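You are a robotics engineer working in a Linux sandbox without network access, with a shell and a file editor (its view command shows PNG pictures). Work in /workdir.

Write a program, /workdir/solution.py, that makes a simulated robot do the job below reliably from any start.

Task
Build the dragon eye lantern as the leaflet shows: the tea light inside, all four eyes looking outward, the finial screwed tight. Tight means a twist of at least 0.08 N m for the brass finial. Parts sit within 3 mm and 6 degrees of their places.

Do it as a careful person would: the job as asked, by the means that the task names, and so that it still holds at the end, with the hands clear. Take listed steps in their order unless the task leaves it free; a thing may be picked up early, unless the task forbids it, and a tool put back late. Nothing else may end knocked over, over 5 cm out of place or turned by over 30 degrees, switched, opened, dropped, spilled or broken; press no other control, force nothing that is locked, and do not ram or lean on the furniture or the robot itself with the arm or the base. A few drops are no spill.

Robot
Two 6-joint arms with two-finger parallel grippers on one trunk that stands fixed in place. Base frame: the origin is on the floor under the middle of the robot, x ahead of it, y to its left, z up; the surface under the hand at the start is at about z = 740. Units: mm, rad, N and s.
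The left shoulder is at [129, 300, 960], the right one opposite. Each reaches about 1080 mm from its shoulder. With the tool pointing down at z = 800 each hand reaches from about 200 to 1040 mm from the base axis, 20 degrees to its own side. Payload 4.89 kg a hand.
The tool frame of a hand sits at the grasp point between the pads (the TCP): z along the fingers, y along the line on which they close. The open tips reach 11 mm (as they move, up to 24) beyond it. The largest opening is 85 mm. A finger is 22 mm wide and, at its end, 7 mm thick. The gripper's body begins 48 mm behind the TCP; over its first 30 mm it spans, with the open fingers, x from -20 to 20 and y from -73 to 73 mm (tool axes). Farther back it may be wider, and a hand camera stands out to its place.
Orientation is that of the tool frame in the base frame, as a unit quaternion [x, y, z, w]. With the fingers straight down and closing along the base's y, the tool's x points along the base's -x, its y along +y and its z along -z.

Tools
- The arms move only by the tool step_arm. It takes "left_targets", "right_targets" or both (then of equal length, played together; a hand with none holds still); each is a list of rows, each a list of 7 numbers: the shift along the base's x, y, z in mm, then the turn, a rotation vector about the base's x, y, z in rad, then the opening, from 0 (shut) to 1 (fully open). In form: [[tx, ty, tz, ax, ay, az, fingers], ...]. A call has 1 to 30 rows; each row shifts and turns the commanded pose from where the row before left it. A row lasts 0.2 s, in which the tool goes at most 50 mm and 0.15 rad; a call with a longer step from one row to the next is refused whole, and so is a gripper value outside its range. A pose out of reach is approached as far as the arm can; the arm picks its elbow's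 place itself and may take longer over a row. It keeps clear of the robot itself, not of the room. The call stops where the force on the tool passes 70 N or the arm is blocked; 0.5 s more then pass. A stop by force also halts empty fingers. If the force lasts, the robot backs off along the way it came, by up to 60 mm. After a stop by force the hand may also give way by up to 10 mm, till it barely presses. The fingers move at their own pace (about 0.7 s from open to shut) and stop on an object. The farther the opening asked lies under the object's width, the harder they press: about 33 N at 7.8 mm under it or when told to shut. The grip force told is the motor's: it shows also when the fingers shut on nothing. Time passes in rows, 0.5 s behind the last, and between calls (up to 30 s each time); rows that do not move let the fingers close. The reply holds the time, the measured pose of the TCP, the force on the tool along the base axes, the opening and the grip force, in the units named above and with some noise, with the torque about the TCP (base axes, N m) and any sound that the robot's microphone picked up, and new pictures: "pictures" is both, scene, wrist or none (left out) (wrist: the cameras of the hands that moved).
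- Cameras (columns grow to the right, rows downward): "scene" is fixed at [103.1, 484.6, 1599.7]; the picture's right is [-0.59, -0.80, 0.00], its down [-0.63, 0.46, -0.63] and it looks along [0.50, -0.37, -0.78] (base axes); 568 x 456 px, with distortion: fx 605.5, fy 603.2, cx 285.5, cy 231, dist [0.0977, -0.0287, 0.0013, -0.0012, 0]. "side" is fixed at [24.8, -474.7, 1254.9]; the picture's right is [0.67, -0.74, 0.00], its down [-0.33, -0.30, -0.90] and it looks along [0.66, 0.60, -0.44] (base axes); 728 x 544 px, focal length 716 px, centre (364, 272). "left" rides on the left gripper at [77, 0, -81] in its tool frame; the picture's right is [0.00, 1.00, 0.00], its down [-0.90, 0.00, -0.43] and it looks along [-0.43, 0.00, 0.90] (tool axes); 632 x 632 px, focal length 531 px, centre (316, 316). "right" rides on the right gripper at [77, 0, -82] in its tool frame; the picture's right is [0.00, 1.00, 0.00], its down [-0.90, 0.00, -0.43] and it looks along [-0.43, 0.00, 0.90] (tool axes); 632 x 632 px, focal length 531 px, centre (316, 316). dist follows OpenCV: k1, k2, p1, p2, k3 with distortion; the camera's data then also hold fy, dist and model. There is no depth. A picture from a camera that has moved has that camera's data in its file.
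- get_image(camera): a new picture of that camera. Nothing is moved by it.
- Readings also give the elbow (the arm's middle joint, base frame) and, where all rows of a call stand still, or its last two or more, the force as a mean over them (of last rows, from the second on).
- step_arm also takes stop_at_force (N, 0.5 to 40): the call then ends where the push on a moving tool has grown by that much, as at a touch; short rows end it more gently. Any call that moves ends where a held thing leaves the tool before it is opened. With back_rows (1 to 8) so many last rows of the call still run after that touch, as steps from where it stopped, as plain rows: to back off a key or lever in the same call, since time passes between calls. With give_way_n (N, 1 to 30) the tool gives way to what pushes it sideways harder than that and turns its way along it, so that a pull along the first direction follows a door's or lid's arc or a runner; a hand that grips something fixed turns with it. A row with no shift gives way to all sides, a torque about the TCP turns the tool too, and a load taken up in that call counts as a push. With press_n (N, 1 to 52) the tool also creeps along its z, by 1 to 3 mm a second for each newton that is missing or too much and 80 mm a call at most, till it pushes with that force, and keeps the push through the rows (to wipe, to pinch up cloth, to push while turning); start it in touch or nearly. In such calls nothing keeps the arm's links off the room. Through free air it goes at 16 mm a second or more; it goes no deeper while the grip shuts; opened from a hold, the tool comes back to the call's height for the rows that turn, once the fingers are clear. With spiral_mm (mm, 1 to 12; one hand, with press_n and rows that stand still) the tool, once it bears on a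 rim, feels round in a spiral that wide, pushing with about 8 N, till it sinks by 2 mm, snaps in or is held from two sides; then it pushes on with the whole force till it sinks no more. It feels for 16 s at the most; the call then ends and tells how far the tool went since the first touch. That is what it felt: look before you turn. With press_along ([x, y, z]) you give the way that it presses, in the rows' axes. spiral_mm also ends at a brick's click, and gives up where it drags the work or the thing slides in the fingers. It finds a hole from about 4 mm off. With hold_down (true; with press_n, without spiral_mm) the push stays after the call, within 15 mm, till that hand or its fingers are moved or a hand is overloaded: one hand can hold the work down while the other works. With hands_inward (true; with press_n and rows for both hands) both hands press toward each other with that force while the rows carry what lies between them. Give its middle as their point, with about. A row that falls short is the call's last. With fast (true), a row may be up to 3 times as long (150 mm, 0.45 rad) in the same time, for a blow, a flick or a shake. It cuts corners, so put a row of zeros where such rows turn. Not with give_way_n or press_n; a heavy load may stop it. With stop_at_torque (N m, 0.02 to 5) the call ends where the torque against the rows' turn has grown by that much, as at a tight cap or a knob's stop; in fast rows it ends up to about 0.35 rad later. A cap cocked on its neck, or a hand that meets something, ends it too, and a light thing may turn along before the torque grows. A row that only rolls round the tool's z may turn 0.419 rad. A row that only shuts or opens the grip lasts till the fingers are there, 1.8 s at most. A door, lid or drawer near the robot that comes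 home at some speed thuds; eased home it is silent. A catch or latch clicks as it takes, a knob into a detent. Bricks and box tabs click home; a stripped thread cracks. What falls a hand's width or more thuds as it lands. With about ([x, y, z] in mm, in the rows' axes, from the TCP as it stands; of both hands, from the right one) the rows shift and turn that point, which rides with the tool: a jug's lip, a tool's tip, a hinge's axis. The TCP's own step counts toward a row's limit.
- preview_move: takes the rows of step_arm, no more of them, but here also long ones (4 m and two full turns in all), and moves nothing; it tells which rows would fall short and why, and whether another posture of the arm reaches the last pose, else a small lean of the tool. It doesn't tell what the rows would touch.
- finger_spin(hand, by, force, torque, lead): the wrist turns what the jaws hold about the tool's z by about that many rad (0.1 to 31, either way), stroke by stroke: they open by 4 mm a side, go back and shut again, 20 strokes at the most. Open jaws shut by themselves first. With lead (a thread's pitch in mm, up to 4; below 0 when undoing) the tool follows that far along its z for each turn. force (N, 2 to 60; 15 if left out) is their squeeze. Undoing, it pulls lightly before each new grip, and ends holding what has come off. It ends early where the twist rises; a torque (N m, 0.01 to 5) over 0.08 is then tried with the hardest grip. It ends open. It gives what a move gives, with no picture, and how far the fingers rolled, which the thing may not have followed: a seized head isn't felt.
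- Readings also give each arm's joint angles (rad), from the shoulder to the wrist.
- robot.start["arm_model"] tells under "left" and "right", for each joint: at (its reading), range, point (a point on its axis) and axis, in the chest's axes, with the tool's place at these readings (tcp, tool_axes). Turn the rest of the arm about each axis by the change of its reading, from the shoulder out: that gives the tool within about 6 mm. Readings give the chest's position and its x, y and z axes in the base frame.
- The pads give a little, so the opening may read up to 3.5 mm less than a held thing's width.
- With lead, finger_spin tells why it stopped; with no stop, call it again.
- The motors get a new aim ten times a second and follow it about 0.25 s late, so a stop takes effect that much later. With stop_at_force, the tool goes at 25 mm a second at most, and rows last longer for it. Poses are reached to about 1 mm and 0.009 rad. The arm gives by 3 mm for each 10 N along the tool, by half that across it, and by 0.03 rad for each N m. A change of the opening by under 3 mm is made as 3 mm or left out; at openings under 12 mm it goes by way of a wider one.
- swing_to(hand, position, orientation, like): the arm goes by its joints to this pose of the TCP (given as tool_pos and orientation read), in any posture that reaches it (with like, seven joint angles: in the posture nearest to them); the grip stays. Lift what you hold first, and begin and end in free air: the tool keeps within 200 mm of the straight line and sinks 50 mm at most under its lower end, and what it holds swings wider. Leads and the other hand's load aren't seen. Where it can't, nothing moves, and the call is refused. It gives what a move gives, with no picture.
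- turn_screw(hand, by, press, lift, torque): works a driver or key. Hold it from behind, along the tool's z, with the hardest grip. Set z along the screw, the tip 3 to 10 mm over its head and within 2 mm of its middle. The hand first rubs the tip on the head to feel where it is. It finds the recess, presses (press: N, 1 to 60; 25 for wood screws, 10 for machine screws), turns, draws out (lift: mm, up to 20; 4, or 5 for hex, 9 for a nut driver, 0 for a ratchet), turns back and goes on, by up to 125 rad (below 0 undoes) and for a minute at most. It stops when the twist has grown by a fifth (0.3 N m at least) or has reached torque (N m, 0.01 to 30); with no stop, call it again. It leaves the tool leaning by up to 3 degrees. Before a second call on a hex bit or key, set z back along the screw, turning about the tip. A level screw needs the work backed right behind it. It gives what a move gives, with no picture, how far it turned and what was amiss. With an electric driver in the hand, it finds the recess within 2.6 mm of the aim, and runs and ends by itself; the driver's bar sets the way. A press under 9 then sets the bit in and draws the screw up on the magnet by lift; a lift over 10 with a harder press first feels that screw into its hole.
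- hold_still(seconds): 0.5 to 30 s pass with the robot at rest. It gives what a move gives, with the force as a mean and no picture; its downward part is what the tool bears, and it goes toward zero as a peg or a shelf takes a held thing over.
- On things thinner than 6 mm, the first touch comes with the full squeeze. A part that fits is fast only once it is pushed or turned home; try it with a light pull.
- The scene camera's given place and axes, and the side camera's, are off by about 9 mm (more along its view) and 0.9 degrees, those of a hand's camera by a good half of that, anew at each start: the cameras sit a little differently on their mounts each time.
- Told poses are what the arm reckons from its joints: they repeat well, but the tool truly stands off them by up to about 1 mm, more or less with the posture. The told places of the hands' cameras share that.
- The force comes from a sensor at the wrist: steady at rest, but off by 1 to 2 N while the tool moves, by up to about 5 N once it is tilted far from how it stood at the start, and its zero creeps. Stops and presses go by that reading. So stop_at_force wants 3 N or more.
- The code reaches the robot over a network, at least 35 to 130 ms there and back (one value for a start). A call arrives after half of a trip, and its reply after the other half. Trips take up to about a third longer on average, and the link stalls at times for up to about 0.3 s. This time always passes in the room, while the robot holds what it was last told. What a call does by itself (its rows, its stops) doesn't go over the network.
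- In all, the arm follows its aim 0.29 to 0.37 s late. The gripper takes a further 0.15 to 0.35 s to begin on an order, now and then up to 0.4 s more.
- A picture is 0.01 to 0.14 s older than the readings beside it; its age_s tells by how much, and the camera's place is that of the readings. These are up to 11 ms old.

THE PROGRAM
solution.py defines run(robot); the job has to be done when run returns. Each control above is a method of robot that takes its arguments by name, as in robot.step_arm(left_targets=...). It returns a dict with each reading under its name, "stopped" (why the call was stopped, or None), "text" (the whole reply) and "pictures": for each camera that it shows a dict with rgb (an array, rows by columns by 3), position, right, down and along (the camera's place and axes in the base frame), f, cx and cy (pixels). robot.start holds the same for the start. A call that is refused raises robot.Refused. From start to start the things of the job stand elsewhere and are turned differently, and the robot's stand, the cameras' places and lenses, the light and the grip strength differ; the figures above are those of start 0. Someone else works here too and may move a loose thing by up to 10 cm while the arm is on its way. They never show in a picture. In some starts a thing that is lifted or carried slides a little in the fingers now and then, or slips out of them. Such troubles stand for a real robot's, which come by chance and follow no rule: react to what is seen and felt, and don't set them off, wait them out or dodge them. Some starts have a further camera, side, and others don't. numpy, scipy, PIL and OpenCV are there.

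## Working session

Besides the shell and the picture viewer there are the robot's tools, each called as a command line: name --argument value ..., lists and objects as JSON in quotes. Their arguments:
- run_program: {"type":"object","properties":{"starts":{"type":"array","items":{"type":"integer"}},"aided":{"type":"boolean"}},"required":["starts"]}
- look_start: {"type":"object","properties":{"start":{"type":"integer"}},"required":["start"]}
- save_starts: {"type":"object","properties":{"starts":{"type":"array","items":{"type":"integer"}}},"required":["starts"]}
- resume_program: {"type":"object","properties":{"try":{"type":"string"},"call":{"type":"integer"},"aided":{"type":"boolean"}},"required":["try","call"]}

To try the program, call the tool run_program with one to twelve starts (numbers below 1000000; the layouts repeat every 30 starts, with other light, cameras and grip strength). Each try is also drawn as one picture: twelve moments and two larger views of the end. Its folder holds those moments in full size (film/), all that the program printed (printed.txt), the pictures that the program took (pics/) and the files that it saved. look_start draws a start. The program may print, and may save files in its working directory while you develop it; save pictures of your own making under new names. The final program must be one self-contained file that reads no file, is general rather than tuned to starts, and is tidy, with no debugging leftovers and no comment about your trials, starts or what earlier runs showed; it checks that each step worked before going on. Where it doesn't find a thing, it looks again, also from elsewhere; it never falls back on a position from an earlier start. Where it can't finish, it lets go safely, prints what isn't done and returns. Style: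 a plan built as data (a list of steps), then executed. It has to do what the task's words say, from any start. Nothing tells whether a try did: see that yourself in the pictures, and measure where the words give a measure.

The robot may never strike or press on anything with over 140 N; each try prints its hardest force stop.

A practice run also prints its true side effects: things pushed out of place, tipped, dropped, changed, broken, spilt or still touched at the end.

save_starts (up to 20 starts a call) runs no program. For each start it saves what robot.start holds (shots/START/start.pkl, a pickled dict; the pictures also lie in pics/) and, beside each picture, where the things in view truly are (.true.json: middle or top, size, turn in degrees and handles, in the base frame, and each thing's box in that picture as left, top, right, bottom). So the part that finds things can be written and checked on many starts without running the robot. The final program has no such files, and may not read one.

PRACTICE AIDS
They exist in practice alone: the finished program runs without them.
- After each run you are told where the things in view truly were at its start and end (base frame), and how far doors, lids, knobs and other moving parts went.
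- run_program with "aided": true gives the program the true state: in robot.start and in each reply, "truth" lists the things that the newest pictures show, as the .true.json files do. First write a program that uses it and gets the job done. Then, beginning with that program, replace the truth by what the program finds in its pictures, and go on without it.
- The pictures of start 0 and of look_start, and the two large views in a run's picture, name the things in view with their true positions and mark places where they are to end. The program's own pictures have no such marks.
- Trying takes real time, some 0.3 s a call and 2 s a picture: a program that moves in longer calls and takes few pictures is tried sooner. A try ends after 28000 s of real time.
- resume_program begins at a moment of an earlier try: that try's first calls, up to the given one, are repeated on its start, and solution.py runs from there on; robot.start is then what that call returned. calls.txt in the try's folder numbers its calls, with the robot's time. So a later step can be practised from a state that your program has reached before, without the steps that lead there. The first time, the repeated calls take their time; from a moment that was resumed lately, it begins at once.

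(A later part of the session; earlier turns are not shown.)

```bash
cd /workdir && cat src/f_job.py
```

```text
# ---------------------------------------------------------------- the job


@dataclass
class Step:
    """Fits parts of one kind. Each meets the lantern at mouth above its seat, where the guides, if any, take it in.

    It is in when it meets force within play of its seat. peek is how far the hand stands aside to see past the part.
    """
    part: Kind
    seats: list
    mouth: float
    force: float
    play: float
    guide: Kind = None
    peek: float = 0.0
    screwed: bool = False


EAVES = FLOOR + POST_LENGTH
PLAN = [
    Step(LIGHT, [shift(z=FLOOR)], mouth=SILL - FLOOR, force=5, play=2),
    Step(POST, [turn @ shift(PITCH, PITCH, FLOOR) for turn in SQUARE], mouth=SILL - FLOOR, force=10, play=5),
    Step(PANE, [turn @ shift(0, -PITCH, SILL) for turn in SQUARE], mouth=EAVES - SILL, force=7, play=10, guide=POST),
    Step(ROOF, [shift(z=EAVES - SKIRT)], mouth=SKIRT, force=7, play=3, guide=POST, peek=34),
    Step(FINIAL, [shift(z=EAVES - SKIRT + NECK)], mouth=STUD - NECK, force=3, play=1.5, guide=ROOF, screwed=True),
]
RETURNS = [Step(POST, POST_SLOTS, mouth=SLOT_DEPTH, force=5, play=5), Step(PANE, PANE_SLOTS, mouth=SLOT_DEPTH, force=5, play=6)]
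TIGHT = 0.08
PATIENCE = 20

OVERHEAD = TABLE + EAVES + 16
PARKED = pointing_down((350, -480, 1100), 0)
STATIONS = [pointing_down((x, y, 1080), 0) for x, y in ((450, 400), (680, 400), (680, 130), (640, -110), (450, -130), (450, 130))]
VANTAGES = [(0, 0), (1.2, 0.44), (-1.2, 0.44), (1.2, 0), (-1.2, 0), (0, 0.44), (-0.6, -0.2), (0.6, -0.2), (0, -0.4), (-1.0, -0.4)]
DITHERS = [(0, 0), (0, 0), (0.8, 0.8), (-0.8, -0.8), (0.8, -0.8), (-0.8, 0.8)]


def lowest(shape, pose):
    return apply(pose, shape.points)[:, 2].min()


def off_table(tool, width):
    """A grip's pose, drawn back so far that the shut fingers clear the table."""
    sunk = TABLE + 0.8 - lowest(hand_shape(round(width), fingers_only=True), tool)
    return tool @ shift(z=-max(sunk, 0) / max(-tool[2, 2], 0.3))


def cheapest(options):
    return min(options, key=lambda option: option[0], default=(np.inf,))


class Builder:
    def __init__(self, robot):
        self.hand, self.bench = Hand(robot, "left"), Bench()
        self.leaflet, self.base = self.bench.add(LEAFLET), self.bench.add(BASE)
        for kind in PANE_HOLDER, POST_HOLDER, ROOF, LIGHT, FINIAL:
            self.bench.add(kind)
        self.load = self.held = self.width = None
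        self.oriented, self.twist = False, None

    # ------------------------------------------------------------ moving

    def holding(self):
        return self.load is not None and max(self.width - 3.5, 2) < self.hand.opening < self.width + 3 and self.hand.pinch > 2

    def check(self, stopped):
        if self.load and not self.holding():
            raise Trouble(f"the {self.load.kind.name} slipped out of the fingers")
        if stopped:
            raise Trouble(f"the arm stopped: {stopped}")

    def go(self, *targets, pace=40.0):
        self.check(self.hand.move(*targets, pace=pace))

    def lower(self, target):
        """Goes down among the things, and stops at a touch."""
        self.go(at_height(target, self.hand.aim[2, 3]), pace=10)
        self.check(self.hand.feel([(target, 4)], 6))

    def overhead(self, tool, extra=0.0):
        """The pose, raised till hand and load clear the tallest loose thing."""
        bottom = lowest(hand_shape(0), tool)
        if self.load:
            bottom = min(bottom, lowest(self.load.shape, tool @ self.held))
        return shift(z=max(OVERHEAD + extra - bottom, 0)) @ tool

    def clear(self, tool):
        return self.bench.room(self.hand, tool, FULL_OPENING, self.load, self.held) > 8

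    def travel(self, target):
        """Goes up, across and down; where a straight crossing is not clear, higher or nearer to the robot."""
        for extra, back in itertools.product((0, 30, 60, 110), (0, 130)):
            route = [self.overhead(pose, extra) for pose in (self.hand.aim, target)]
            if back:
                route[1:1] = [shift(x=-np.clip(pose[0, 3] - 480, 0, back)) @ pose for pose in route]
            if all(self.clear(pose) for a, b in zip(route, route[1:]) for pose in self.hand.path(a, b, 30)[1:-1]):
                return self.go(*route, target)
        raise Trouble("there is no free way for the arm")

    # ------------------------------------------------------------ looking

    def look(self):
        view = self.hand.look()
        if self.load:
            self.load.pose = view.tool @ self.held
        return view

    def look_from(self, poses, count):
        """Views from the first of the poses that the hand can take."""
        views = []
        for pose in map(self.overhead, poses):
            if len(views) < count and self.hand.reaches(pose) and self.clear(pose):
                self.travel(pose)
                views.append(self.look())
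        if not views:
            raise Trouble("the camera cannot be brought into place")
        return views

    def look_round(self, point, distance, count):
        return self.look_from([self.hand.aimed_at(point, yaw, distance + 60 * lean, lean) for yaw, lean in VANTAGES], count)

    def survey(self):
        return self.look_from([shift(x=-back) @ station for back in (0, 60) for station in STATIONS], len(STATIONS))

    def get_bearings(self):
        """Finds everything, and learns at the base how the camera sits on the hand."""
        views = self.survey()
        self.base.lost = True
        for thing in self.leaflet, self.base:
            score, pose = self.bench.candidates(thing, views, PLACES)[0]
            thing.pose, thing.lost = pose, score < 0.6
        if self.base.lost:
            raise Trouble("the base is not in sight")
        close = self.look_round(apply(self.base.pose, (0, 0, 25)), 245, 5)
        self.base.pose = fit_edges(close, self.base.shape, self.base.pose, (8, 8, 0.4, 0, 0, 0.08), reaches=FAR, calibrate=True).pose
        if len(close) < 3 or fit_edges(close, self.base.shape, self.base.pose, LEVEL).edges < 0.72:
            self.hand.mount_error = np.eye(4)
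            raise Trouble("the views of the base do not agree")
        self.leaflet.lost = True
        for thing in self.bench.things:
            if thing.lost:
                self.bench.spot(thing, views, PLACES)
        if self.leaflet.lost:
            self.bench.things.remove(self.leaflet)
        self.bench.note_clutter(views)
        self.oriented = True

    def find(self, thing):
        """Looks for a lost thing, first about its last place and then all over the table."""
        def is_near(point):
            views = self.look_round(np.r_[point[:2], TABLE + 20], 350, 3)
            places = grid((-98, 0, 98), (-98, 0, 98), (0,)) + point * (1, 1, 0)
            berths = [(host, seat) for host, step in self.berths(thing.kind) for seat in self.bench.vacant(host, step.seats)]
            if self.bench.spot_seated(thing, views, berths) or self.bench.spot(thing, views, places, tumbled):
                self.bench.note_clutter(views)
            return not thing.lost

        thing.host = thing.seat = None
        tumbled = bool(thing.kind.grips)
        if is_near(thing.middle):
            return
        tried = []
        for score, pose in self.bench.candidates(thing, self.survey(), PLACES, tumbled):
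            point = apply(pose, thing.shape.middle)
            if score > 0.3 and all(np.linalg.norm(point - other) > 60 for other in tried):
                if is_near(point):
                    return
                tried.append(point)
        raise Trouble(f"the {thing.kind.name} is nowhere to be seen")

    def sight(self, view, *things):
        """Corrects the places of the things that a view shows; one that should show and does not is lost."""
        for thing in things:
            fit = self.bench.fit(thing, [view])
            if fit.seen and not fit.good:
                thing.lost = True
                raise Trouble(f"the {thing.kind.name} is not where it was")

    def sight_load(self, view):
        """Measures how the part sits in the fingers, where it may have slid or swung."""
        centre = shift(z=tip_reach(self.width) - 8)
        rolls = (0, 0.07, -0.07) if self.load.kind is ROOF else (0,)
        slack = 0.8, 0.5, 2, 0.008, 0.012, max(*rolls, 0.006)
        for swings in (0,), (0, 0.05, -0.05, 0.1, -0.1, 0.2, -0.2):
            starts = [shift(z=-slide) @ view.tool @ centre @ pitch(swing) @ spin(roll) @ inverse(centre) @ self.held
                      for swing in swings for roll in rolls for slide in sorted(np.arange(-3, 22, 1.5), key=abs)]
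            fit = best_fit([view], self.load.shape, starts, slack, self.bench.others(self.load), view.tool @ centre, enough=0.85)
            if fit.good and fit.telling > 0.5:
                break
        if not fit.good:
            raise Trouble(f"the {self.load.kind.name} does not sit right in the fingers")
        self.load.pose, self.held = fit.pose, inverse(view.tool) @ fit.pose

    # ------------------------------------------------------------ choosing

    def best_pick(self, part, pose, grip):
        """The cost, the like and the opening with which a part at this pose is best taken in this grip."""
        options = []
        for like, margin in itertools.product(part.kind.likes, (8, 4)):
            tool, opening = pose @ like @ grip.tool, min(grip.width + 2 * margin, FULL_OPENING)
            drawn_back = np.linalg.norm((off_table(tool, grip.width) - tool)[:3, 3])
            if drawn_back < 14:
                strain = self.bench.strain(self.hand, off_table(tool, grip.width), opening, part)
                options.append((strain + 12 / margin + drawn_back / 5, like, opening))
        return cheapest(options)

    def best_put(self, part, held, width, goals):
        """The cost, the goal's index, the like and the height above the goal at which a held part is best let go."""
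        options = []
        for (index, goal), like in itertools.product(enumerate(goals), part.kind.likes):
            for lift in (0, 3, 30, 38) if part.kind is PANE else (0, 3):
                tool = shift(z=lift) @ goal @ like @ inverse(held)
                if lowest(hand_shape(round(width)), tool) > TABLE + 0.3:
                    strain = self.bench.strain(self.hand, tool, width + 8, part)
                    if np.isfinite(strain):
                        options.append((strain + min(lift, 5), index, like, lift))
                        break
        return cheapest(options)

    def best_grip(self, part, pose, goals, fitting):
        """The cost and the grip with which a part is best brought from a pose to one of the goals."""
        best = np.inf, None
        for grip in sorted(part.kind.grips, key=lambda grip: grip.cost):
            if (grip.fits or not fitting) and grip.cost + 3 < best[0]:
                cost = grip.cost + self.best_pick(part, pose, grip)[0]
                if cost < best[0]:
                    cost += self.best_put(part, inverse(grip.tool), grip.width, goals)[0]
                    best = cheapest([best, (cost, grip)])
        return best

    def berths(self, kind):
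        """The things that have seats for a kind of part, each with the step that puts it there."""
        holders = [(thing, step) for thing in self.bench.things for step in RETURNS if thing.kind.carries is step.part is kind]
        return [(self.base, step) for step in PLAN if step.part is kind] + holders

    # ------------------------------------------------------------ handling

    def pick(self, part, grip):
        _, like, opening = self.best_pick(part, part.pose, grip)

        def tool():
            return off_table(part.pose @ like @ grip.tool, grip.width)

        def above():
            top = apply(part.pose, part.shape.points)[:, 2].max()
            return shift(z=top + 10 - lowest(hand_shape(round(opening)), tool())) @ tool()

        watched = [part.host, part] if part.host else [part]
        self.hand.grip = opening
        self.travel(self.overhead(above()))
        self.sight(self.look(), *watched)
        if self.hand.aim[2, 3] > above()[2, 3] + 25:
            self.lower(above())
            self.sight(self.look(), *watched)
        self.lower(tool())
        self.go(tool())
        self.hand.set_grip(grip.width - part.kind.squeeze)
        astray = (inverse(self.hand.pose) @ tool())[:3, 3] * (1, 0, 1)
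        self.load, self.width, self.held = part, grip.width, shift(*astray) @ inverse(tool()) @ part.pose @ like
        part.host = part.seat = None
        self.check(None)
        self.go(shift(z=20) @ self.hand.aim, pace=5)
        self.go(self.overhead(self.hand.aim))
        view = self.look()
        self.sight_load(view)
        if part.kind is PANE and view.eye_votes(part.pose @ spin(np.pi)) > view.eye_votes(part.pose):
            self.held = self.held @ spin(np.pi)

    def put(self, host, step):
        """Lowers the load into a vacant seat of the host, and tells which."""
        part, seats = self.load, self.bench.vacant(host, step.seats)
        cost, *choice = self.best_put(part, self.held, self.width, [host.pose @ seat for seat in seats])
        if np.isinf(cost):
            raise Trouble(f"the {part.kind.name} cannot be fitted as it is held")
        index, like, lift = choice
        seat = seats[index]
        guides = [thing for thing in self.bench.riders(host)
                  if thing.kind is step.guide and np.linalg.norm((thing.seat - seat)[:2, 3]) < 65]
        lift = step.mouth - 3.5 if step.screwed else lift

        def tool(height, dither=(0, 0)):
            """The guides may lean, so that the way in lies beside the seat."""
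            leans = [apply(g.pose - host.pose @ g.seat, g.shape.high * Z) * (1, 1, 0) for g in guides]
            aside = (np.mean(leans, 0) if leans else 0) + np.r_[dither, 0]
            return shift(*aside * np.clip(height / step.mouth, 0.5, 1) + height * Z) @ host.pose @ seat @ like @ inverse(self.held)

        def take_aim():
            view = self.look()
            self.sight_load(view)
            self.sight(view, host, *guides)

        for attempt, dither in enumerate(DITHERS):
            self.travel(self.overhead(tool(step.mouth + 18)) @ shift(x=-step.peek))
            take_aim()
            self.lower(tool(step.mouth + 6))
            take_aim()
            self.go(tool(step.mouth + 3, dither), pace=3)
            way = [(max(step.mouth - 5, lift), 1.2), (min(max(step.mouth - 5, lift), lift + 4), 5), (lift - (lift < 1) * (5 + step.force / 2), 1.2)]
            if step.screwed:
                way = [(-3, 1.0)]
            touched = self.hand.feel([(tool(height, dither), pace) for height, pace in way], step.force + attempt)
            self.check(None)
            if self.hand.pose[2, 3] - tool(lift)[2, 3] > step.play:
                self.sight_load(self.look())
            if self.hand.pose[2, 3] - tool(lift)[2, 3] < step.play and (touched or lift):
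                return seat
            self.go(shift(z=step.mouth + 10 + tool(0)[2, 3] - self.hand.aim[2, 3]) @ self.hand.aim, pace=8)
        raise Trouble(f"the {part.kind.name} does not go in")

    def release(self):
        part, self.load, self.held = self.load, None, None
        self.hand.set_grip(self.width + 8)
        self.go(shift(z=30) @ self.hand.aim, pace=8)
        self.go(self.overhead(shift(z=10) @ self.hand.aim))
        return part

    def set_down(self, goals):
        """Sets the load on the table at one of these poses."""
        part = self.load
        cost, *choice = self.best_put(part, self.held, self.width, goals)
        if np.isinf(cost):
            raise Trouble(f"there is no place to set the {part.kind.name} down")
        index, like, _ = choice
        goal = goals[index] @ like
        self.travel(self.overhead(goal @ inverse(self.held)))
        self.lower(shift(z=15) @ goal @ inverse(self.held))
        self.hand.feel([(shift(z=-6) @ goal @ inverse(self.held), 1.5)], 4)
        self.check(None)
        part.pose = goal
        self.release()

    def stage(self, part, goals):
        """Moves a part that cannot be fitted from where it lies to a pose from which it can, or else to a more upright one."""
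        poses = [shift(*spot) @ rest for rest in part.kind.rests(part.kind.tilts) for spot in self.bench.free_spots(part)]
        ready = (pose for pose in poses if np.isfinite(self.best_grip(part, pose, goals, True)[0]))
        for pose in itertools.chain(ready, (pose for pose in poses if lean_of(pose) < lean_of(part.pose) - 0.4)):
            cost, grip = self.best_grip(part, part.pose, [pose], False)
            if np.isfinite(cost):
                self.pick(part, grip)
                return self.set_down([pose])
        raise Trouble(f"the {part.kind.name} cannot be taken where it lies")

    def screw_down(self, finial):
        """Spins the finial down its stud till it bears, and then turns it on slowly to a measured twist."""
        hand, grip = self.hand, FINIAL.grips[0]
        roof = next(thing for thing in self.bench.things if thing.kind is ROOF)

        def take_hold(height):
            tool = pointing_down(apply(roof.pose, (0, 0, NECK + height + grip.tool[2, 3])), 0)
            hand.grip = grip.width + 12
            self.go(tool @ spin(-1 - hand.roll(tool)), pace=3)

        def height():
            """How far the finial stands above its seat."""
            view = self.look()
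            self.sight(view, self.base, roof)
            starts = [roof.pose @ shift(z=NECK + z) for z in (0, 2.5, 5, 7.5)]
            fit = best_fit([view], finial.shape, starts, (0.4, 0.4, 1.5, 0.01, 0.01, 0), self.bench.others(finial))
            if not fit.good:
                finial.lost = True
                raise Trouble("the finial is not on its stud")
            finial.pose = fit.pose
            return (inverse(roof.pose) @ fit.pose)[2, 3] - NECK

        for _ in range(8):
            self.go(self.over(finial))
            take_hold(height())
            if hand.spin_on(12, 0.07):
                self.go(self.over(finial))
                if height() < 1.5:
                    break
        else:
            raise Trouble("the finial does not screw down")
        take_hold(0)
        hand.set_grip(0)
        hand.feel([(shift(z=-3) @ hand.aim, 1)], 15)
        zero, twists = hand.twist(0), [0.0]
        while len(twists) < 30 and twists[-1] < 2.1 * TIGHT:
            twists.append(hand.twist(0.022) - zero)
        hand.twist(-0.05)
        hand.feel([(shift(z=3) @ hand.aim, 1)], 15)
        hand.set_grip(grip.width + 12)
        self.go(self.over(finial))
        if max(twists) < 1.4 * TIGHT:
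            raise Trouble("the finial does not get tight")
        self.twist = max(twists)

    def over(self, finial):
        """The pose a little above the finial from which the camera sees it well."""
        return at_height(self.hand.aim, self.base.pose[2, 3] + EAVES - SKIRT + NECK + 52)

    def seat_load(self, host, step):
        seat = self.put(host, step)
        part = self.release()
        part.pose, part.host, part.seat = host.pose @ seat, host, seat
        if not step.screwed:
            self.sight(self.look(), host, part)

    def advance(self, step):
        """Makes one move towards the end of a step."""
        seats = self.bench.vacant(self.base, step.seats)
        if not seats:
            return self.screw_down(next(thing for thing in self.bench.things if thing.kind is step.part))
        if not self.load:
            goals = [self.base.pose @ seat for seat in seats]
            loose = [thing for thing in self.bench.things if thing.kind is step.part and thing.host is not self.base]
            part = min(loose, key=lambda thing: (thing.host is not None, thing.middle[0]))
            cost, grip = self.best_grip(part, part.pose, goals, True)
            if np.isinf(cost):
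                return self.stage(part, goals)
            self.pick(part, grip)
        self.seat_load(self.base, step)

    def put_away(self):
        """Puts the load into its holder or on the table."""
        for host, step in self.berths(self.load.kind)[1:] if self.load else ():
            with contextlib.suppress(Trouble):
                return self.seat_load(host, step)
        if self.load:
            self.check(None)
            self.set_down([shift(*spot) @ rest for spot in self.bench.free_spots(self.load) for rest in self.load.kind.rests((0,))])

    def recover(self):
        """After trouble: a part that slipped is lost, and the hand goes up."""
        if self.load and not self.holding():
            self.load.pose, self.load.lost = self.hand.pose @ self.held, True
            self.load = self.held = None
            self.hand.set_grip(self.width + 8)
        self.hand.move(self.overhead(self.hand.aim), pace=10)
        if not any(thing.lost for thing in self.bench.things):
            self.put_away()

    def give_up(self):
        """Lets go of the load in a proper place or, failing that, on whatever lies below."""
        for action in self.recover, self.put_away:
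            with contextlib.suppress(Trouble):
                action()
        if self.load:
            self.hand.feel([(at_height(self.hand.aim, TABLE), 4)], 4)
            with contextlib.suppress(Trouble):
                self.release()

    def open_steps(self):
        return [step for step in PLAN if self.bench.vacant(self.base, step.seats) or step.screwed and not self.twist]

    def build(self):
        for setbacks in range(PATIENCE):
            try:
                if setbacks:
                    self.recover()
                if not self.oriented:
                    self.get_bearings()
                for thing in self.bench.things:
                    if thing.lost:
                        self.find(thing)
                while self.open_steps():
                    self.advance(self.open_steps()[0])
                return print(f"The lantern is built; the finial took a twist of {self.twist:.2f} N m.")
            except Trouble as trouble:
                print(f"Trouble: {trouble}.")
        self.give_up()
        print("Not done:", ", ".join(step.part.name for step in self.open_steps()))


def run(robot):
    Hand(robot, "right").move(PARKED)
    Builder(robot).build()
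```

```bash
cd /workdir && cat dev_hooks.py x_res.py off.py rep.sh lg.sh build.sh; ls runs | tail -30; df -h /workdir | tail -1
```

```text
# ---- development hooks
import pickle,time as _time,traceback
np.set_printoptions(precision=2,suppress=True,linewidth=200)
_n=[0];_calls=[0];_B=[None];_log=open('log.txt','w')
def log(*a): print(*a,file=_log,flush=True)
def pp(T): return f'{T[:3,3]} rot {np.degrees(turn_of(T))}'
def _state(b):
    th=b.bench.things
    return dict(things=[(t.kind.name,t.pose.copy(),th.index(t.host) if t.host else None,t.seat,t.lost) for t in th],load=th.index(b.load) if b.load else None,held=b.held,width=b.width,err=b.hand.mount_error,grey=b.hand.grey,mount=b.hand.mount,aim=b.hand.aim,grip=b.hand.grip,clutter=b.bench.clutter.copy(),calls=_calls[0])
class _Robot:
    def __init__(s,r): s._r=r;s.start=r.start;s.Refused=r.Refused
    def __getattr__(s,k):
        def f(**a):
            _calls[0]+=1;return getattr(s._r,k)(**a)
        return f
def _dev_look(self):
    rep=self.robot.get_image(camera=self.side);pic=rep['pictures'][self.side]
    v=View(self,pic);d=dict(pic);d['png']=cv2.imencode('.png',np.asarray(d.pop('rgb')))[1]
    d.update(w=self.opening,side=self.side,mount=self.mount,err=self.mount_error,grey=self.grey,truth=rep.get('truth'),state=_state(_B[0]))
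    v.n=_n[0];pickle.dump(d,open(f'v_{_n[0]:03d}_.pkl','wb'));_n[0]+=1
    log(f'  look {v.n} call {_calls[0]} t={self.reply.get("time")} at {pp(v.tool@DOWN)}')
    return v
Hand.look=_dev_look
def _wrap(cls,name,before=None,after=None):
    f=getattr(cls,name)
    def g(s,*a,**k):
        x=before(s,*a,**k) if before else None
        r=f(s,*a,**k)
        if after: after(s,r,x,*a,**k)
        return r
    setattr(cls,name,g)
def _fs(f): return f'n{f.samples} e{f.edges:.2f} t{f.telling:.2f} c{f.colours:.2f}'+('' if f.good else ' BAD' if f.seen else ' unseen')
_last=[None];_bf=best_fit
def best_fit(*a,**k):
    _last[0]=_bf(*a,**k);return _last[0]
def _d(a,b):
    s=step_between(a,b);return f'{s[:3]} {np.degrees(s[3:])}'
def st(h,tag=''):
    r=h.reply
    log(f"  {tag} call {_calls[0]} t={r.get('time')} p={h.pose[:3,3]} F={h.force} M={h.moment} w={h.opening} gf={r.get(h.side+'_gripper_force')} stop={r['stopped'] and r['stopped'].split('; the comm')[0].replace('stopped in ','').replace('(left hand)','').replace('the force on the tool changed by as much as was asked','touch')}",[l for l in r['text'].split('\n') if not l.startswith(('left','right','chest','time','stopped','stops'))])
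_wrap(Bench,'fit',lambda s,t,v:t.host.pose@t.seat if t.host else t.pose.copy(),lambda s,r,x,t,v:log(f'    fit {t.kind.name} {_fs(r)} {_d(x,r.pose)}'))
_wrap(Bench,'candidates',None,lambda s,r,x,t,*a,**k:log(f'    candidates {t.kind.name}',[f'{c:.2f} {p[:3,3].round()} {np.degrees(lean_of(p)):.0f}' for c,p in r[:4]]))
_wrap(Bench,'spot',None,lambda s,r,x,t,*a,**k:log(f'    spot {t.kind.name} {r} {_fs(_last[0]) if _last[0] else None} {pp(t.pose)}'))
_wrap(Builder,'sight_load',lambda s,v:v.tool@s.held,lambda s,r,x,v:log(f'    load {_fs(_last[0])} {_d(x,s.load.pose)} held {pp(s.held@DOWN)}'))
_wrap(Hand,'feel',lambda s,legs,f:legs[-1][0][2,3],lambda s,r,x,legs,f:st(s,f'feel {f}N to {x:.1f}') if r or legs[0][1]<4 else None)
_wrap(Hand,'set_grip',None,lambda s,r,x,w:st(s,f'grip {w}'))
_wrap(Hand,'move',None,lambda s,r,x,*t,**k:st(s,f'MOVE off {_d(t[-1],s.pose)}') if r or np.abs(step_between(t[-1],s.pose)[:3]).max()>2 else None)
_wrap(Builder,'pick',lambda s,p,g:log(f'PICK {p.kind.name} {pp(p.pose)} grip {pp(g.tool@DOWN)}'))
_wrap(Builder,'put',lambda s,*a:log('PUT'))
_wrap(Hand,'spin_on',None,lambda s,r,x,*a:st(s,'spin'))
_wrap(Hand,'twist',None,lambda s,r,x,a:print(f' tw {r:.3f}@{np.degrees(yaw_of(s.pose@DOWN)):.1f}',end='',file=_log))
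_wrap(Bench,'spot_seated',None,lambda s,r,x,t,*a:log(f'    seated {t.kind.name} {r} {t.host and t.host.kind.name}'))
_wrap(Builder,'over',None,lambda s,r,x,f:log(f'    finial {f.pose[:3,3]} {_fs(_last[0]) if _last[0] else None}'))
_wrap(Builder,'set_down',lambda s,*a:log('SET DOWN'))
_wrap(Builder,'find',lambda s,t:log('FIND',t.kind.name))
_wrap(Builder,'get_bearings',None,lambda s,r,x:log('mount',pp(s.hand.mount_error)))
def _mark(s,*a):
    log(f'== call {_calls[0]} t={s.hand.reply.get("time")} cpu={_time.process_time():.0f}');pickle.dump(_state(s),open(f's_{_calls[0]:04d}.pkl','wb'))
_wrap(Builder,'advance',_mark)
Trouble.__init__=lambda s,m:(Exception.__init__(s,m),log('TROUBLE',m,_fs(_last[0]) if _last[0] else ''))[0]
def restore(robot,path):
    S=pickle.load(open(path,'rb'));b=Builder.__new__(Builder);b.robot=_Robot(robot);_B[0]=b;_calls[0]=S['calls']
    h=b.hand=Hand.__new__(Hand);h.robot,h.side,h.sign=b.robot,'left',1;h.pose=S['aim'];h.reply={};h.shoulder=np.array([60.,420,960])
    h.mount,h.mount_error,h.grey,h.aim,h.grip,h.settled=S['mount'],S['err'],S['grey'],S['aim'],S['grip'],3
    b.oriented=True;b.twist=None;b.bench=Bench();K={k.name:k for k in globals().values() if isinstance(k,Kind)}
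    th=b.bench.things=[Thing(K[n],p,None,seat) for n,p,_,seat,_ in S['things']]
    for t,(n,p,host,seat,lost) in zip(th,S['things']):
        t.host=None if host is None else th[host];t.lost=lost
        for step in PLAN+RETURNS:
            for s in step.seats:
                if seat is not None and t.kind is step.part and np.allclose(s,seat): t.seat=s
    b.bench.clutter=S['clutter'];b.base=[t for t in th if t.kind is BASE][0];b.leaflet=th[0]
    b.load=None if S['load'] is None else th[S['load']];b.held,b.width=S['held'],S['width']
    h.play([STILL]);return b
def run(robot):
    robot=_Robot(robot);Hand(robot,'right').move(PARKED);b=_B[0]=Builder(robot)
    try: b.build()
    except Exception: print(traceback.format_exc()[-200:]);log(traceback.format_exc())
    judge(robot)
def judge(robot):
    T=[]
    for cam in ('scene','side','left'):
        try: T+=robot.get_image(camera=cam).get('truth') or []
        except robot.Refused: pass
    T={(t['name'],*t['centre']):t for t in T}.values();B=[t for t in T if t['name']=='lantern base']
    if not B: return
    B=frame([*B[0]['centre'][:2],740],[0,0,np.radians(B[0]['yaw'])]);out=[]
    for name,k in (('electric tea light',0),('grooved post',1),('eye pane',2),('lantern roof',3),('brass finial',4)):
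        for t in T:
            if t['name']==name:
                P=frame(t['centre'],[0,0,np.radians(t['yaw'])]);mid=PLAN[k].part.shape.middle
                d,a=min((np.linalg.norm(apply(B@s,mid)-P[:3,3]),np.degrees(wrap(yaw_of(inverse(B@s)@P),[1e-6,QUARTER,2*np.pi,QUARTER,1e-6][k]))) for s in PLAN[k].seats)
                out.append(f"{name[-5:].strip()} {d:.1f}/{a:.0f}/{t['tilt']}")
    log('JUDGE',', '.join(out),f'cpu={_time.process_time():.0f}')
def run(robot):
    Hand(robot,'right').move(PARKED)
    h=Hand(robot,'left');T=pointing_down((610,135,1000),-1.66);h.play(h.steps_through([(T,40)])+[STILL]);cmd=h.aim.copy();out=[]
    def do(tag,steps,**k):
        h.play([np.array(s,float) for s in steps],**k);d=step_between(h.aim,h.pose);foot=apply(h.pose,(0,0,88))-apply(h.aim,(0,0,88))
        log(f'{tag:8s} {d[:3]} {np.degrees(d[3:])} foot {foot[:2]}')
    for k in range(3): do('still',[STILL])
    for k in range(8): do('down1',[[0,0,-1,0,0,0]])
    for k in range(3): do('down10',[[0,0,-2,0,0,0]]*5)
    for k in range(4): do('feel',[[0,0,-1.2,0,0,0]]*6,stop_at_force=7)
    for k in range(6): do('x+.3',[[0.3,0,0,0,0,0]])
    for k in range(6): do('x-.3',[[-0.3,0,0,0,0,0]])
    for k in range(3): do('down1',[[0,0,-1,0,0,0]])
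    for k in range(4): do('y+.5',[[0,0.5,0,0,0,0]])
    for k in range(4): do('rx.003',[[0,0,0,0.003,0,0]])
    for k in range(4): do('ry.003',[[0,0,0,0,0.003,0]])
    for k in range(3): do('up10',[[0,0,2,0,0,0]]*5)
    for k in range(3): do('down30',[[0,0,-5,0,0,0]]*6,stop_at_force=7)
# dev-only: load the sources and saved views offline
import pickle,glob,sys,time
for f in sorted(glob.glob('/workdir/src/[a-z]_*.py')): exec(open(f).read())
from mont import mont
np.set_printoptions(precision=2,suppress=True,linewidth=200)
def pp(T): return f'{T[:3,3]} rot {np.degrees(turn_of(T))}'
class FakeHand: pass
def load(run,n,hand=None):
    f=glob.glob(f'/workdir/runs/{run:03d}_*/v_{n:03d}_*')[0] if isinstance(run,int) else glob.glob(f'{run}/v_{n:03d}_*')[0]
    d=pickle.load(open(f,'rb'))
    if 'png' in d: d['rgb']=cv2.imdecode(d['png'],1)
    h=hand
    if h is None: h=FakeHand();h.mount=d['mount'];h.mount_error=d['err']
    if not hasattr(h,'grey'):
        if 'grey' in d: h.grey=d['grey']
        else:
            h.opening=85;h.grey=View(h,pickle.load(open('/workdir/shots/%s/start.pkl'%f.split('start')[1].split('/')[0],'rb'))['pictures']['left']).table_grey()
    h.opening=d['w'];v=View(h,d);v.d=d;v.name=f.split('/')[-1];return v
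def overlay(v,items,k=2,crop=None,others=()):
    im=cv2.resize((255*(v.image[...,::-1]/255)**.7).astype(np.uint8),None,fx=k,fy=k,interpolation=cv2.INTER_CUBIC)
    for sh,T in items:
        pts,px,n=v.edge_samples(sh,T,others)
        if not len(pts): continue
        off,c=v.find_edges(px,n,1.5)
        for a,o,cc in zip(px,off,c): cv2.circle(im,tuple(np.round(((a+.5)*k-.5)*8).astype(int)),8,(0,255,0) if abs(o)<.8 and cc>6 else (0,0,255),-1,cv2.LINE_AA,3)
    cv2.putText(im,v.name,(5,15),0,0.5,(0,0,255),1)
    return im if crop is None else im[crop[1]*k:crop[3]*k,crop[0]*k:crop[2]*k]
NAMES={'lantern base':BASE,'electric tea light':LIGHT,'grooved post':POST,'eye pane':PANE,'lantern roof':ROOF,'brass finial':FINIAL,'post holder':POST_HOLDER,'pane holder':PANE_HOLDER,'leaflet':LEAFLET}
def true_pose(t):
    p=frame([*t['centre'][:2],t['foot_top_z'][0]],[0,0,np.radians(t['yaw'])])
    return p@shift(y=-93) if t['name']=='leaflet' else p
def survey(run,calibrated=True):
    h=FakeHand();v=load(run,11);h.mount=v.hand.mount;h.mount_error=v.hand.mount_error if calibrated else np.eye(4)
    vs=[load(run,n,h) for n in range(12)];T={}
    for v in vs:
        for t in v.d['truth']:
            if t['name'] in NAMES: T[t['name'],round(t['centre'][0]/5)]=Thing(NAMES[t['name']],true_pose(t))
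    return vs,list(T.values())
RUNS=sorted(glob.glob('/workdir/runs/009_*')+glob.glob('/workdir/runs/010_*'))
def classmap(v):
    pal=np.array([[128,128,128],[40,40,40],[20,60,120],[90,170,230],[0,200,0],[0,220,255],[255,255,255]]);c=v.colours
    n=c.sum(0);im=np.tensordot(c.astype(float),pal,(0,0))/np.maximum(n,1)[...,None];im[n==0]=(255,0,255);return im.astype(np.uint8)
KINDS={k.name:k for k in list(globals().values()) if isinstance(k,Kind)}
def things_of(v):
    S=v.d['state'];th=[Thing(KINDS[n],p,None,seat) for n,p,_,seat,_ in S['things']]
    for t,(n,p,host,seat,lost) in zip(th,S['things']): t.host=None if host is None else th[host];t.lost=lost
    if S['load'] is not None: th[S['load']].pose=v.tool@S['held']
    return th
def show(run,ns,out='v/a.png',cols=2,k=1,crop=None):
    ims=[]
    for n in ns:
        v=load(run,n);th=[t for t in things_of(v) if not t.lost]
        im=cv2.resize((255*(v.image[...,::-1]/255)**.7).astype(np.uint8),None,fx=k,fy=k,interpolation=cv2.INTER_CUBIC)
        for t in th:
            pts,px,nr=v.edge_samples(t.shape,t.pose,[o for o in th if o is not t])
            if not len(pts): continue
            off,c=v.find_edges(px,nr,1.5)
            for a,o,cc in zip(px,off,c): cv2.circle(im,tuple(np.round(((a+.5)*k-.5)*8).astype(int)),5,(0,255,0) if abs(o)<.8 and cc>6 else (0,0,255),-1,cv2.LINE_AA,3)
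        if crop is not None: im=im[crop[1]*k:crop[3]*k,crop[0]*k:crop[2]*k].copy()
        cv2.putText(im,v.name,(5,15),0,0.5,(0,0,255),1);ims.append(im)
    cv2.imwrite(out,mont(ims,cols))
def builder_of(v):
    S=v.d['state'];b=Builder.__new__(Builder);b.bench=Bench();b.bench.things=th=things_of(v);b.bench.clutter=S['clutter'].copy()
    h=b.hand=Hand.__new__(Hand);h.side,h.sign,h.shoulder='left',1,np.array([60.,420,960]);h.mount,h.mount_error,h.grey,h.aim,h.grip=S['mount'],S['err'],S['grey'],S['aim'],S['grip']
    for t in th:
        for step in PLAN+RETURNS:
            for s in step.seats:
                if t.seat is not None and t.kind is step.part and np.allclose(s,t.seat): t.seat=s
    b.load=None if S['load'] is None else th[S['load']];b.held,b.width=S['held'],S['width'];b.base=[t for t in th if t.kind is BASE][0]
    return b
#!/bin/bash
for d in /workdir/runs/$1_*; do echo "== $(basename $d) $(grep -c 'feel .*touch' $d/log.txt) touches, $(grep -c PUT $d/log.txt) puts"; grep -E "TROUBLE|JUDGE|Error" $d/log.txt | sed 's/<run_path>.Trouble: //; s/stopped in //; s/(left hand)//; s/; the commanded pose is now the measured one//' | cut -c1-200 | uniq -c | head -${2:-6}; done
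#!/bin/bash
# lg.sh run_dir from_call to_call : compact log
awk -v a=$2 -v b=$3 '{if (match($0,/call [0-9]+/)) c=substr($0,RSTART+5,RLENGTH-5)+0; if (c>=a && c<=b) print}' /workdir/runs/$1/log.txt | grep -v unseen | sed 's/ t=[0-9.]*//; s/ \[\]$//; s/  */ /g; s/\[ /[/g; s/ \]/]/g; s/<run_path>.Trouble: //' | cut -c1-${4:-170}
#!/bin/bash
cd /workdir && cat src/[a-z]_*.py dev_hooks.py "$@" > solution.py && python -c "import ast;ast.parse(open('solution.py').read())"
017_start3
017_start4
018_start2
019_start2
020_start2
021_start2
022_start2
023_start2
024_start0
024_start1
024_start10
024_start5
024_start6
024_start7
024_start8
024_start9
025_start5
026_start0
027_start1
027_start11
027_start12
027_start13
027_start14
027_start15
027_start16
027_start17
027_start18
027_start5
027_start8
027_start9
/dev/vda        252G  4.8G   77G   6% /
```

```bash
cd /workdir && ./build.sh x_res.py && echo ok
```

```text
ok
```

resume_program --try "027_start16" --call 1

```text
start 16: the program crashed; ended at 4 s after 0 calls; force stops 0; side effects: none; picture: runs/028_start16/film.png
truly, at the start (base frame, mm): lantern base middle [568.0, 141.0, 754.0], turned -5.0 degrees; electric tea light middle [401.0, 38.0, 761.0], turned -49.0 degrees; grooved post middle [528.0, -31.0, 802.0], turned -69.0 degrees; eye pane middle [458.0, 380.0, 793.0], turned -104.0 degrees; grooved post middle [573.0, -13.0, 802.0], turned -69.0 degrees; eye pane middle [506.0, 368.0, 793.0], turned -104.0 degrees; grooved post middle [618.0, 4.0, 802.0], turned -69.0 degrees; eye pane middle [555.0, 356.0, 793.0], turned -104.0 degrees; grooved post middle [662.0, 22.0, 802.0], turned -69.0 degrees; eye pane middle [603.0, 344.0, 793.0], turned -104.0 degrees; lantern roof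 middle [516.0, -178.0, 772.0], turned 11.0 degrees; brass finial middle [441.0, 116.0, 755.0], turned -23.0 degrees; post holder middle [595.0, -5.0, 753.0], turned -69.0 degrees; pane holder middle [536.0, 361.0, 753.0], turned -104.0 degrees; spacer pillar middle [530.0, -315.0, 776.0], turned -90.0 degrees; nylon bush middle [478.0, -306.0, 761.0], turned -90.0 degrees
truly, at the end (base frame, mm): lantern base middle [568.0, 141.0, 754.0], turned -5.0 degrees; electric tea light middle [401.0, 38.0, 761.0], turned -49.0 degrees; grooved post middle [528.0, -31.0, 802.0], turned -69.0 degrees; eye pane middle [458.0, 380.0, 793.0], turned -104.0 degrees; grooved post middle [573.0, -13.0, 802.0], turned -69.0 degrees; eye pane middle [506.0, 368.0, 793.0], turned -104.0 degrees; grooved post middle [618.0, 4.0, 802.0], turned -69.0 degrees; eye pane middle [555.0, 356.0, 793.0], turned -104.0 degrees; grooved post middle [662.0, 22.0, 802.0], turned -69.0 degrees; eye pane middle [603.0, 344.0, 793.0], turned -104.0 degrees; lantern roof middle [516.0, -178.0, 772.0], turned 11.0 degrees; brass finial middle [441.0, 116.0, 755.0], turned -23.0 degrees; pane holder middle [536.0, 361.0, 753.0], turned -104.0 degrees; thick washer middle [478.0, -444.0, 759.0], turned -90.0 degrees; thick washer middle [478.0, -398.0, 759.0], turned -90.0 degrees; centring pin middle [530.0, -435.0, 768.0], turned -90.0 degrees
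Traceback (most recent call last):
  File "solution.py", line 1497, in run
    Hand(robot,'right').move(PARKED)
    ~~~~^^^^^^^^^^^^^^^
  File "solution.py", line 695, in __init__
    self.mount = inverse(tool) @ camera_pose(robot.start["pictures"][side])
                                             ~~~~~~~~~~~~~~~~~~~~~~~^^^^^^
KeyError: 'right'
```

run_program --starts '[16]' --aided true

```text
start 16: the program ran to its end; ended at 67 s after 53 calls; force stops 0; side effects: none; picture: runs/029_start16/film.png
truly, at the start (base frame, mm): lantern base middle [568.0, 141.0, 754.0], turned -5.0 degrees; electric tea light middle [401.0, 38.0, 761.0], turned -49.0 degrees; grooved post middle [528.0, -31.0, 802.0], turned -69.0 degrees; eye pane middle [458.0, 380.0, 793.0], turned -104.0 degrees; grooved post middle [573.0, -13.0, 802.0], turned -69.0 degrees; eye pane middle [506.0, 368.0, 793.0], turned -104.0 degrees; grooved post middle [618.0, 4.0, 802.0], turned -69.0 degrees; eye pane middle [555.0, 356.0, 793.0], turned -104.0 degrees; grooved post middle [662.0, 22.0, 802.0], turned -69.0 degrees; eye pane middle [603.0, 344.0, 793.0], turned -104.0 degrees; lantern roof middle [516.0, -178.0, 772.0], turned 11.0 degrees; brass finial middle [441.0, 116.0, 755.0], turned -23.0 degrees; post holder middle [595.0, -5.0, 753.0], turned -69.0 degrees; pane holder middle [536.0, 361.0, 753.0], turned -104.0 degrees; spacer pillar middle [530.0, -315.0, 776.0], turned -90.0 degrees; nylon bush middle [478.0, -306.0, 761.0], turned -90.0 degrees
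truly, at the end (base frame, mm): lantern base middle [568.0, 141.0, 754.0], turned -5.0 degrees; electric tea light middle [401.0, 38.0, 761.0], turned -49.0 degrees; grooved post middle [528.0, -31.0, 802.0], turned -69.0 degrees; eye pane middle [458.0, 380.0, 793.0], turned -104.0 degrees; grooved post middle [573.0, -13.0, 802.0], turned -69.0 degrees; eye pane middle [506.0, 368.0, 793.0], turned -104.0 degrees; grooved post middle [618.0, 4.0, 802.0], turned -69.0 degrees; eye pane middle [555.0, 356.0, 793.0], turned -104.0 degrees; grooved post middle [662.0, 22.0, 802.0], turned -69.0 degrees; eye pane middle [603.0, 344.0, 793.0], turned -104.0 degrees; lantern roof middle [516.0, -178.0, 772.0], turned 11.0 degrees; brass finial middle [441.0, 116.0, 755.0], turned -23.0 degrees; post holder middle [595.0, -5.0, 753.0], turned -69.0 degrees; pane holder middle [536.0, 361.0, 753.0], turned -104.0 degrees; leaflet middle [864.0, 251.0, 873.0], turned -84.0 degrees; thick washer middle [478.0, -444.0, 759.0], turned -90.0 degrees
```

```bash
cd /workdir && ./build.sh && cat runs/029_start16/log.txt | sed 's/  */ /g'
```

```text
still [ 0. -0.2 0.6] [-0.24 0.09 -0.08] foot [-0.14 -0.57]
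still [ 0. -0.2 0.6] [-0.24 0.09 -0.08] foot [-0.14 -0.57]
still [ 0. -0.2 0.6] [-0.24 0.09 -0.08] foot [-0.14 -0.57]
down1 [ 0. -0.3 0.4] [-0.24 0.09 -0.08] foot [-0.14 -0.67]
down1 [ 0. -0.4 0.7] [-0.24 0.09 -0.08] foot [-0.14 -0.77]
down1 [ 0.2 -0.3 0.2] [-0.24 0.09 -0.08] foot [ 0.06 -0.67]
down1 [-0.1 -0.2 0.3] [-0.24 0.09 -0.08] foot [-0.24 -0.57]
down1 [ 0. -0.3 0.3] [-0.24 0.09 -0.08] foot [-0.14 -0.67]
down1 [-0.1 -0.5 0.3] [-0.24 0.09 -0.08] foot [-0.24 -0.87]
down1 [ 0. -0.4 0.3] [-0.24 0.09 -0.08] foot [-0.14 -0.77]
down1 [ 0.1 -0.4 0.3] [-0.24 0.09 -0.08] foot [-0.04 -0.77]
down10 [-0.1 -0.4 0.4] [-0.24 0.09 -0.08] foot [-0.24 -0.77]
down10 [-0.4 -0.6 0.8] [-0.24 0.09 -0.08] foot [-0.54 -0.97]
down10 [-0.3 -0.4 0.8] [-0.24 0.09 -0.08] foot [-0.44 -0.77]
feel [-0.1 -0.7 1.1] [-0.24 0.09 -0.08] foot [-0.24 -1.07]
feel [ 0. -0.6 0.5] [-0.24 0.09 -0.08] foot [-0.14 -0.97]
feel [0.6 0. 1. ] [-0.24 0.09 -0.08] foot [ 0.46 -0.37]
feel [ 0.3 -0.4 0.5] [-0.24 0.09 -0.08] foot [ 0.16 -0.77]
x+.3 [ 0. -0.4 0.5] [-0.24 0.09 -0.08] foot [-0.14 -0.77]
x+.3 [-0.3 -0.4 0.6] [-0.24 0.09 -0.08] foot [-0.44 -0.77]
x+.3 [0.2 0.1 0.4] [-0.24 0.09 -0.08] foot [ 0.06 -0.27]
x+.3 [-0.1 0. 0.4] [-0.24 0.09 -0.08] foot [-0.24 -0.37]
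x+.3 [-0.4 0. 0.4] [-0.24 0.09 -0.08] foot [-0.54 -0.37]
x+.3 [-0.1 -0.8 0.4] [-0.24 0.09 -0.08] foot [-0.24 -1.17]
x-.3 [ 0.3 -0.8 0.4] [-0.24 0.09 -0.08] foot [ 0.16 -1.17]
x-.3 [ 0. -0.1 0.5] [-0.24 0.09 -0.08] foot [-0.14 -0.47]
x-.3 [ 0.2 -0.2 0.4] [-0.24 0.09 -0.08] foot [ 0.06 -0.57]
x-.3 [ 0.5 -0.2 0.4] [-0.24 0.09 -0.08] foot [ 0.36 -0.57]
x-.3 [ 0.1 -0.5 0.5] [-0.24 0.09 -0.08] foot [-0.04 -0.87]
x-.3 [ 0.4 -0.5 0.5] [-0.24 0.09 -0.08] foot [ 0.26 -0.87]
down1 [0. 0.3 0.6] [-0.24 0.09 -0.08] foot [-0.14 -0.07]
down1 [-0.3 0.2 0.5] [-0.24 0.09 -0.08] foot [-0.44 -0.17]
down1 [-0.2 0. 0.6] [-0.24 0.09 -0.08] foot [-0.34 -0.37]
y+.5 [-0.2 -0.5 0.5] [-0.24 0.09 -0.08] foot [-0.34 -0.87]
y+.5 [ 0.5 -0.3 0.5] [-0.24 0.09 -0.08] foot [ 0.36 -0.67]
y+.5 [0.1 0.1 0.4] [-0.24 0.09 -0.08] foot [-0.04 -0.27]
y+.5 [ 0.1 -0.5 0.4] [-0.24 0.09 -0.08] foot [-0.04 -0.87]
rx.003 [ 0. -0.7 0.3] [ 0.07 0.07 -0.08] foot [-0.11 -0.59]
rx.003 [ 0.1 -0.6 0.4] [-0.02 -0.01 -0.08] foot [ 0.12 -0.63]
rx.003 [ 0.1 -0.7 0.4] [-0.19 -0.01 -0.08] foot [ 0.12 -0.99]
rx.003 [ 0.1 -0.7 0.4] [ 0.06 0.37 -0.08] foot [-0.47 -0.61]
ry.003 [ 0.1 -0.7 0.4] [ 0.06 0.2 -0.08] foot [-0.21 -0.61]
ry.003 [ 0.1 -0.7 0.4] [ 0.06 0.03 -0.08] foot [ 0.06 -0.61]
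ry.003 [ 0.1 -0.7 0.4] [ 0.06 -0.14 -0.08] foot [ 0.32 -0.61]
ry.003 [ 0.1 -0.7 0.4] [ 0.06 -0.31 -0.08] foot [ 0.58 -0.61]
up10 [-0.2 -0.3 0.7] [ 0.07 0.01 -0.08] foot [-0.21 -0.19]
up10 [-0.3 -0.3 0.6] [ 0.08 0.17 -0.07] foot [-0.56 -0.17]
up10 [-0.3 -0.4 0.7] [ 0.08 0.17 -0.07] foot [-0.56 -0.27]
down30 [-0.1 -0.3 0.8] [ 0.08 0.17 -0.07] foot [-0.36 -0.17]
down30 [ 0. -0.5 0.8] [ 0.08 0.17 -0.07] foot [-0.26 -0.37]
down30 [ 0. -0.3 0.7] [ 0.08 0.17 -0.07] foot [-0.26 -0.17]
```

```bash
cd /workdir && grep -n "PICK pane\|PUT\|TROUBLE\|PICK roof" runs/027_start16/log.txt | sed -n '1,40p' | cut -c1-120; grep -h -A14 "PICK pane" runs/027_start16/log.txt | head -0
```

```text
50:PUT
70:PUT
90:PUT
119:PUT
139:PUT
152:PICK pane [463.65 379.52 751.9 ] rot [   2.34   -2.58 -104.07] grip [ 0.   0.  88.5] rot [  0.   0. 180.]
159:PUT
176:PICK pane [512.22 367.24 751.85] rot [   2.23   -2.64 -103.55] grip [ 0.   0.  88.5] rot [0. 0. 0.]
183:PUT
200:PICK pane [560.43 354.55 751.78] rot [   2.21   -2.74 -103.71] grip [ 0.   0.  88.5] rot [  0.   0. 180.]
207:PUT
226:PICK pane [609.51 343.46 750.95] rot [   2.06   -2.52 -103.52] grip [ 0.   0.  88.5] rot [  0.   0. 180.]
233:PUT
250:PICK roof [ 517.83 -177.66  739.87] rot [ 0.    0.   11.24] grip [ 0.   0.  61.2] rot [0. 0. 0.]
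258:PUT
361:TROUBLE the roof does not go in n501 e0.77 t0.79 c1.00
366:TROUBLE the roof cannot be taken where it lies n501 e0.77 t0.79 c1.00
368:TROUBLE the roof cannot be taken where it lies n501 e0.77 t0.79 c1.00
370:TROUBLE the roof cannot be taken where it lies n501 e0.77 t0.79 c1.00
372:TROUBLE the roof cannot be taken where it lies n501 e0.77 t0.79 c1.00
374:TROUBLE the roof cannot be taken where it lies n501 e0.77 t0.79 c1.00
376:TROUBLE the roof cannot be taken where it lies n501 e0.77 t0.79 c1.00
378:TROUBLE the roof cannot be taken where it lies n501 e0.77 t0.79 c1.00
380:TROUBLE the roof cannot be taken where it lies n501 e0.77 t0.79 c1.00
382:TROUBLE the roof cannot be taken where it lies n501 e0.77 t0.79 c1.00
384:TROUBLE the roof cannot be taken where it lies n501 e0.77 t0.79 c1.00
386:TROUBLE the roof cannot be taken where it lies n501 e0.77 t0.79 c1.00
388:TROUBLE the roof cannot be taken where it lies n501 e0.77 t0.79 c1.00
390:TROUBLE the roof cannot be taken where it lies n501 e0.77 t0.79 c1.00
392:TROUBLE the roof cannot be taken where it lies n501 e0.77 t0.79 c1.00
394:TROUBLE the roof cannot be taken where it lies n501 e0.77 t0.79 c1.00
396:TROUBLE the roof cannot be taken where it lies n501 e0.77 t0.79 c1.00
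398:TROUBLE the roof cannot be taken where it lies n501 e0.77 t0.79 c1.00
400:TROUBLE the roof cannot be taken where it lies n501 e0.77 t0.79 c1.00
402:TROUBLE the roof cannot be taken where it lies n501 e0.77 t0.79 c1.00
```

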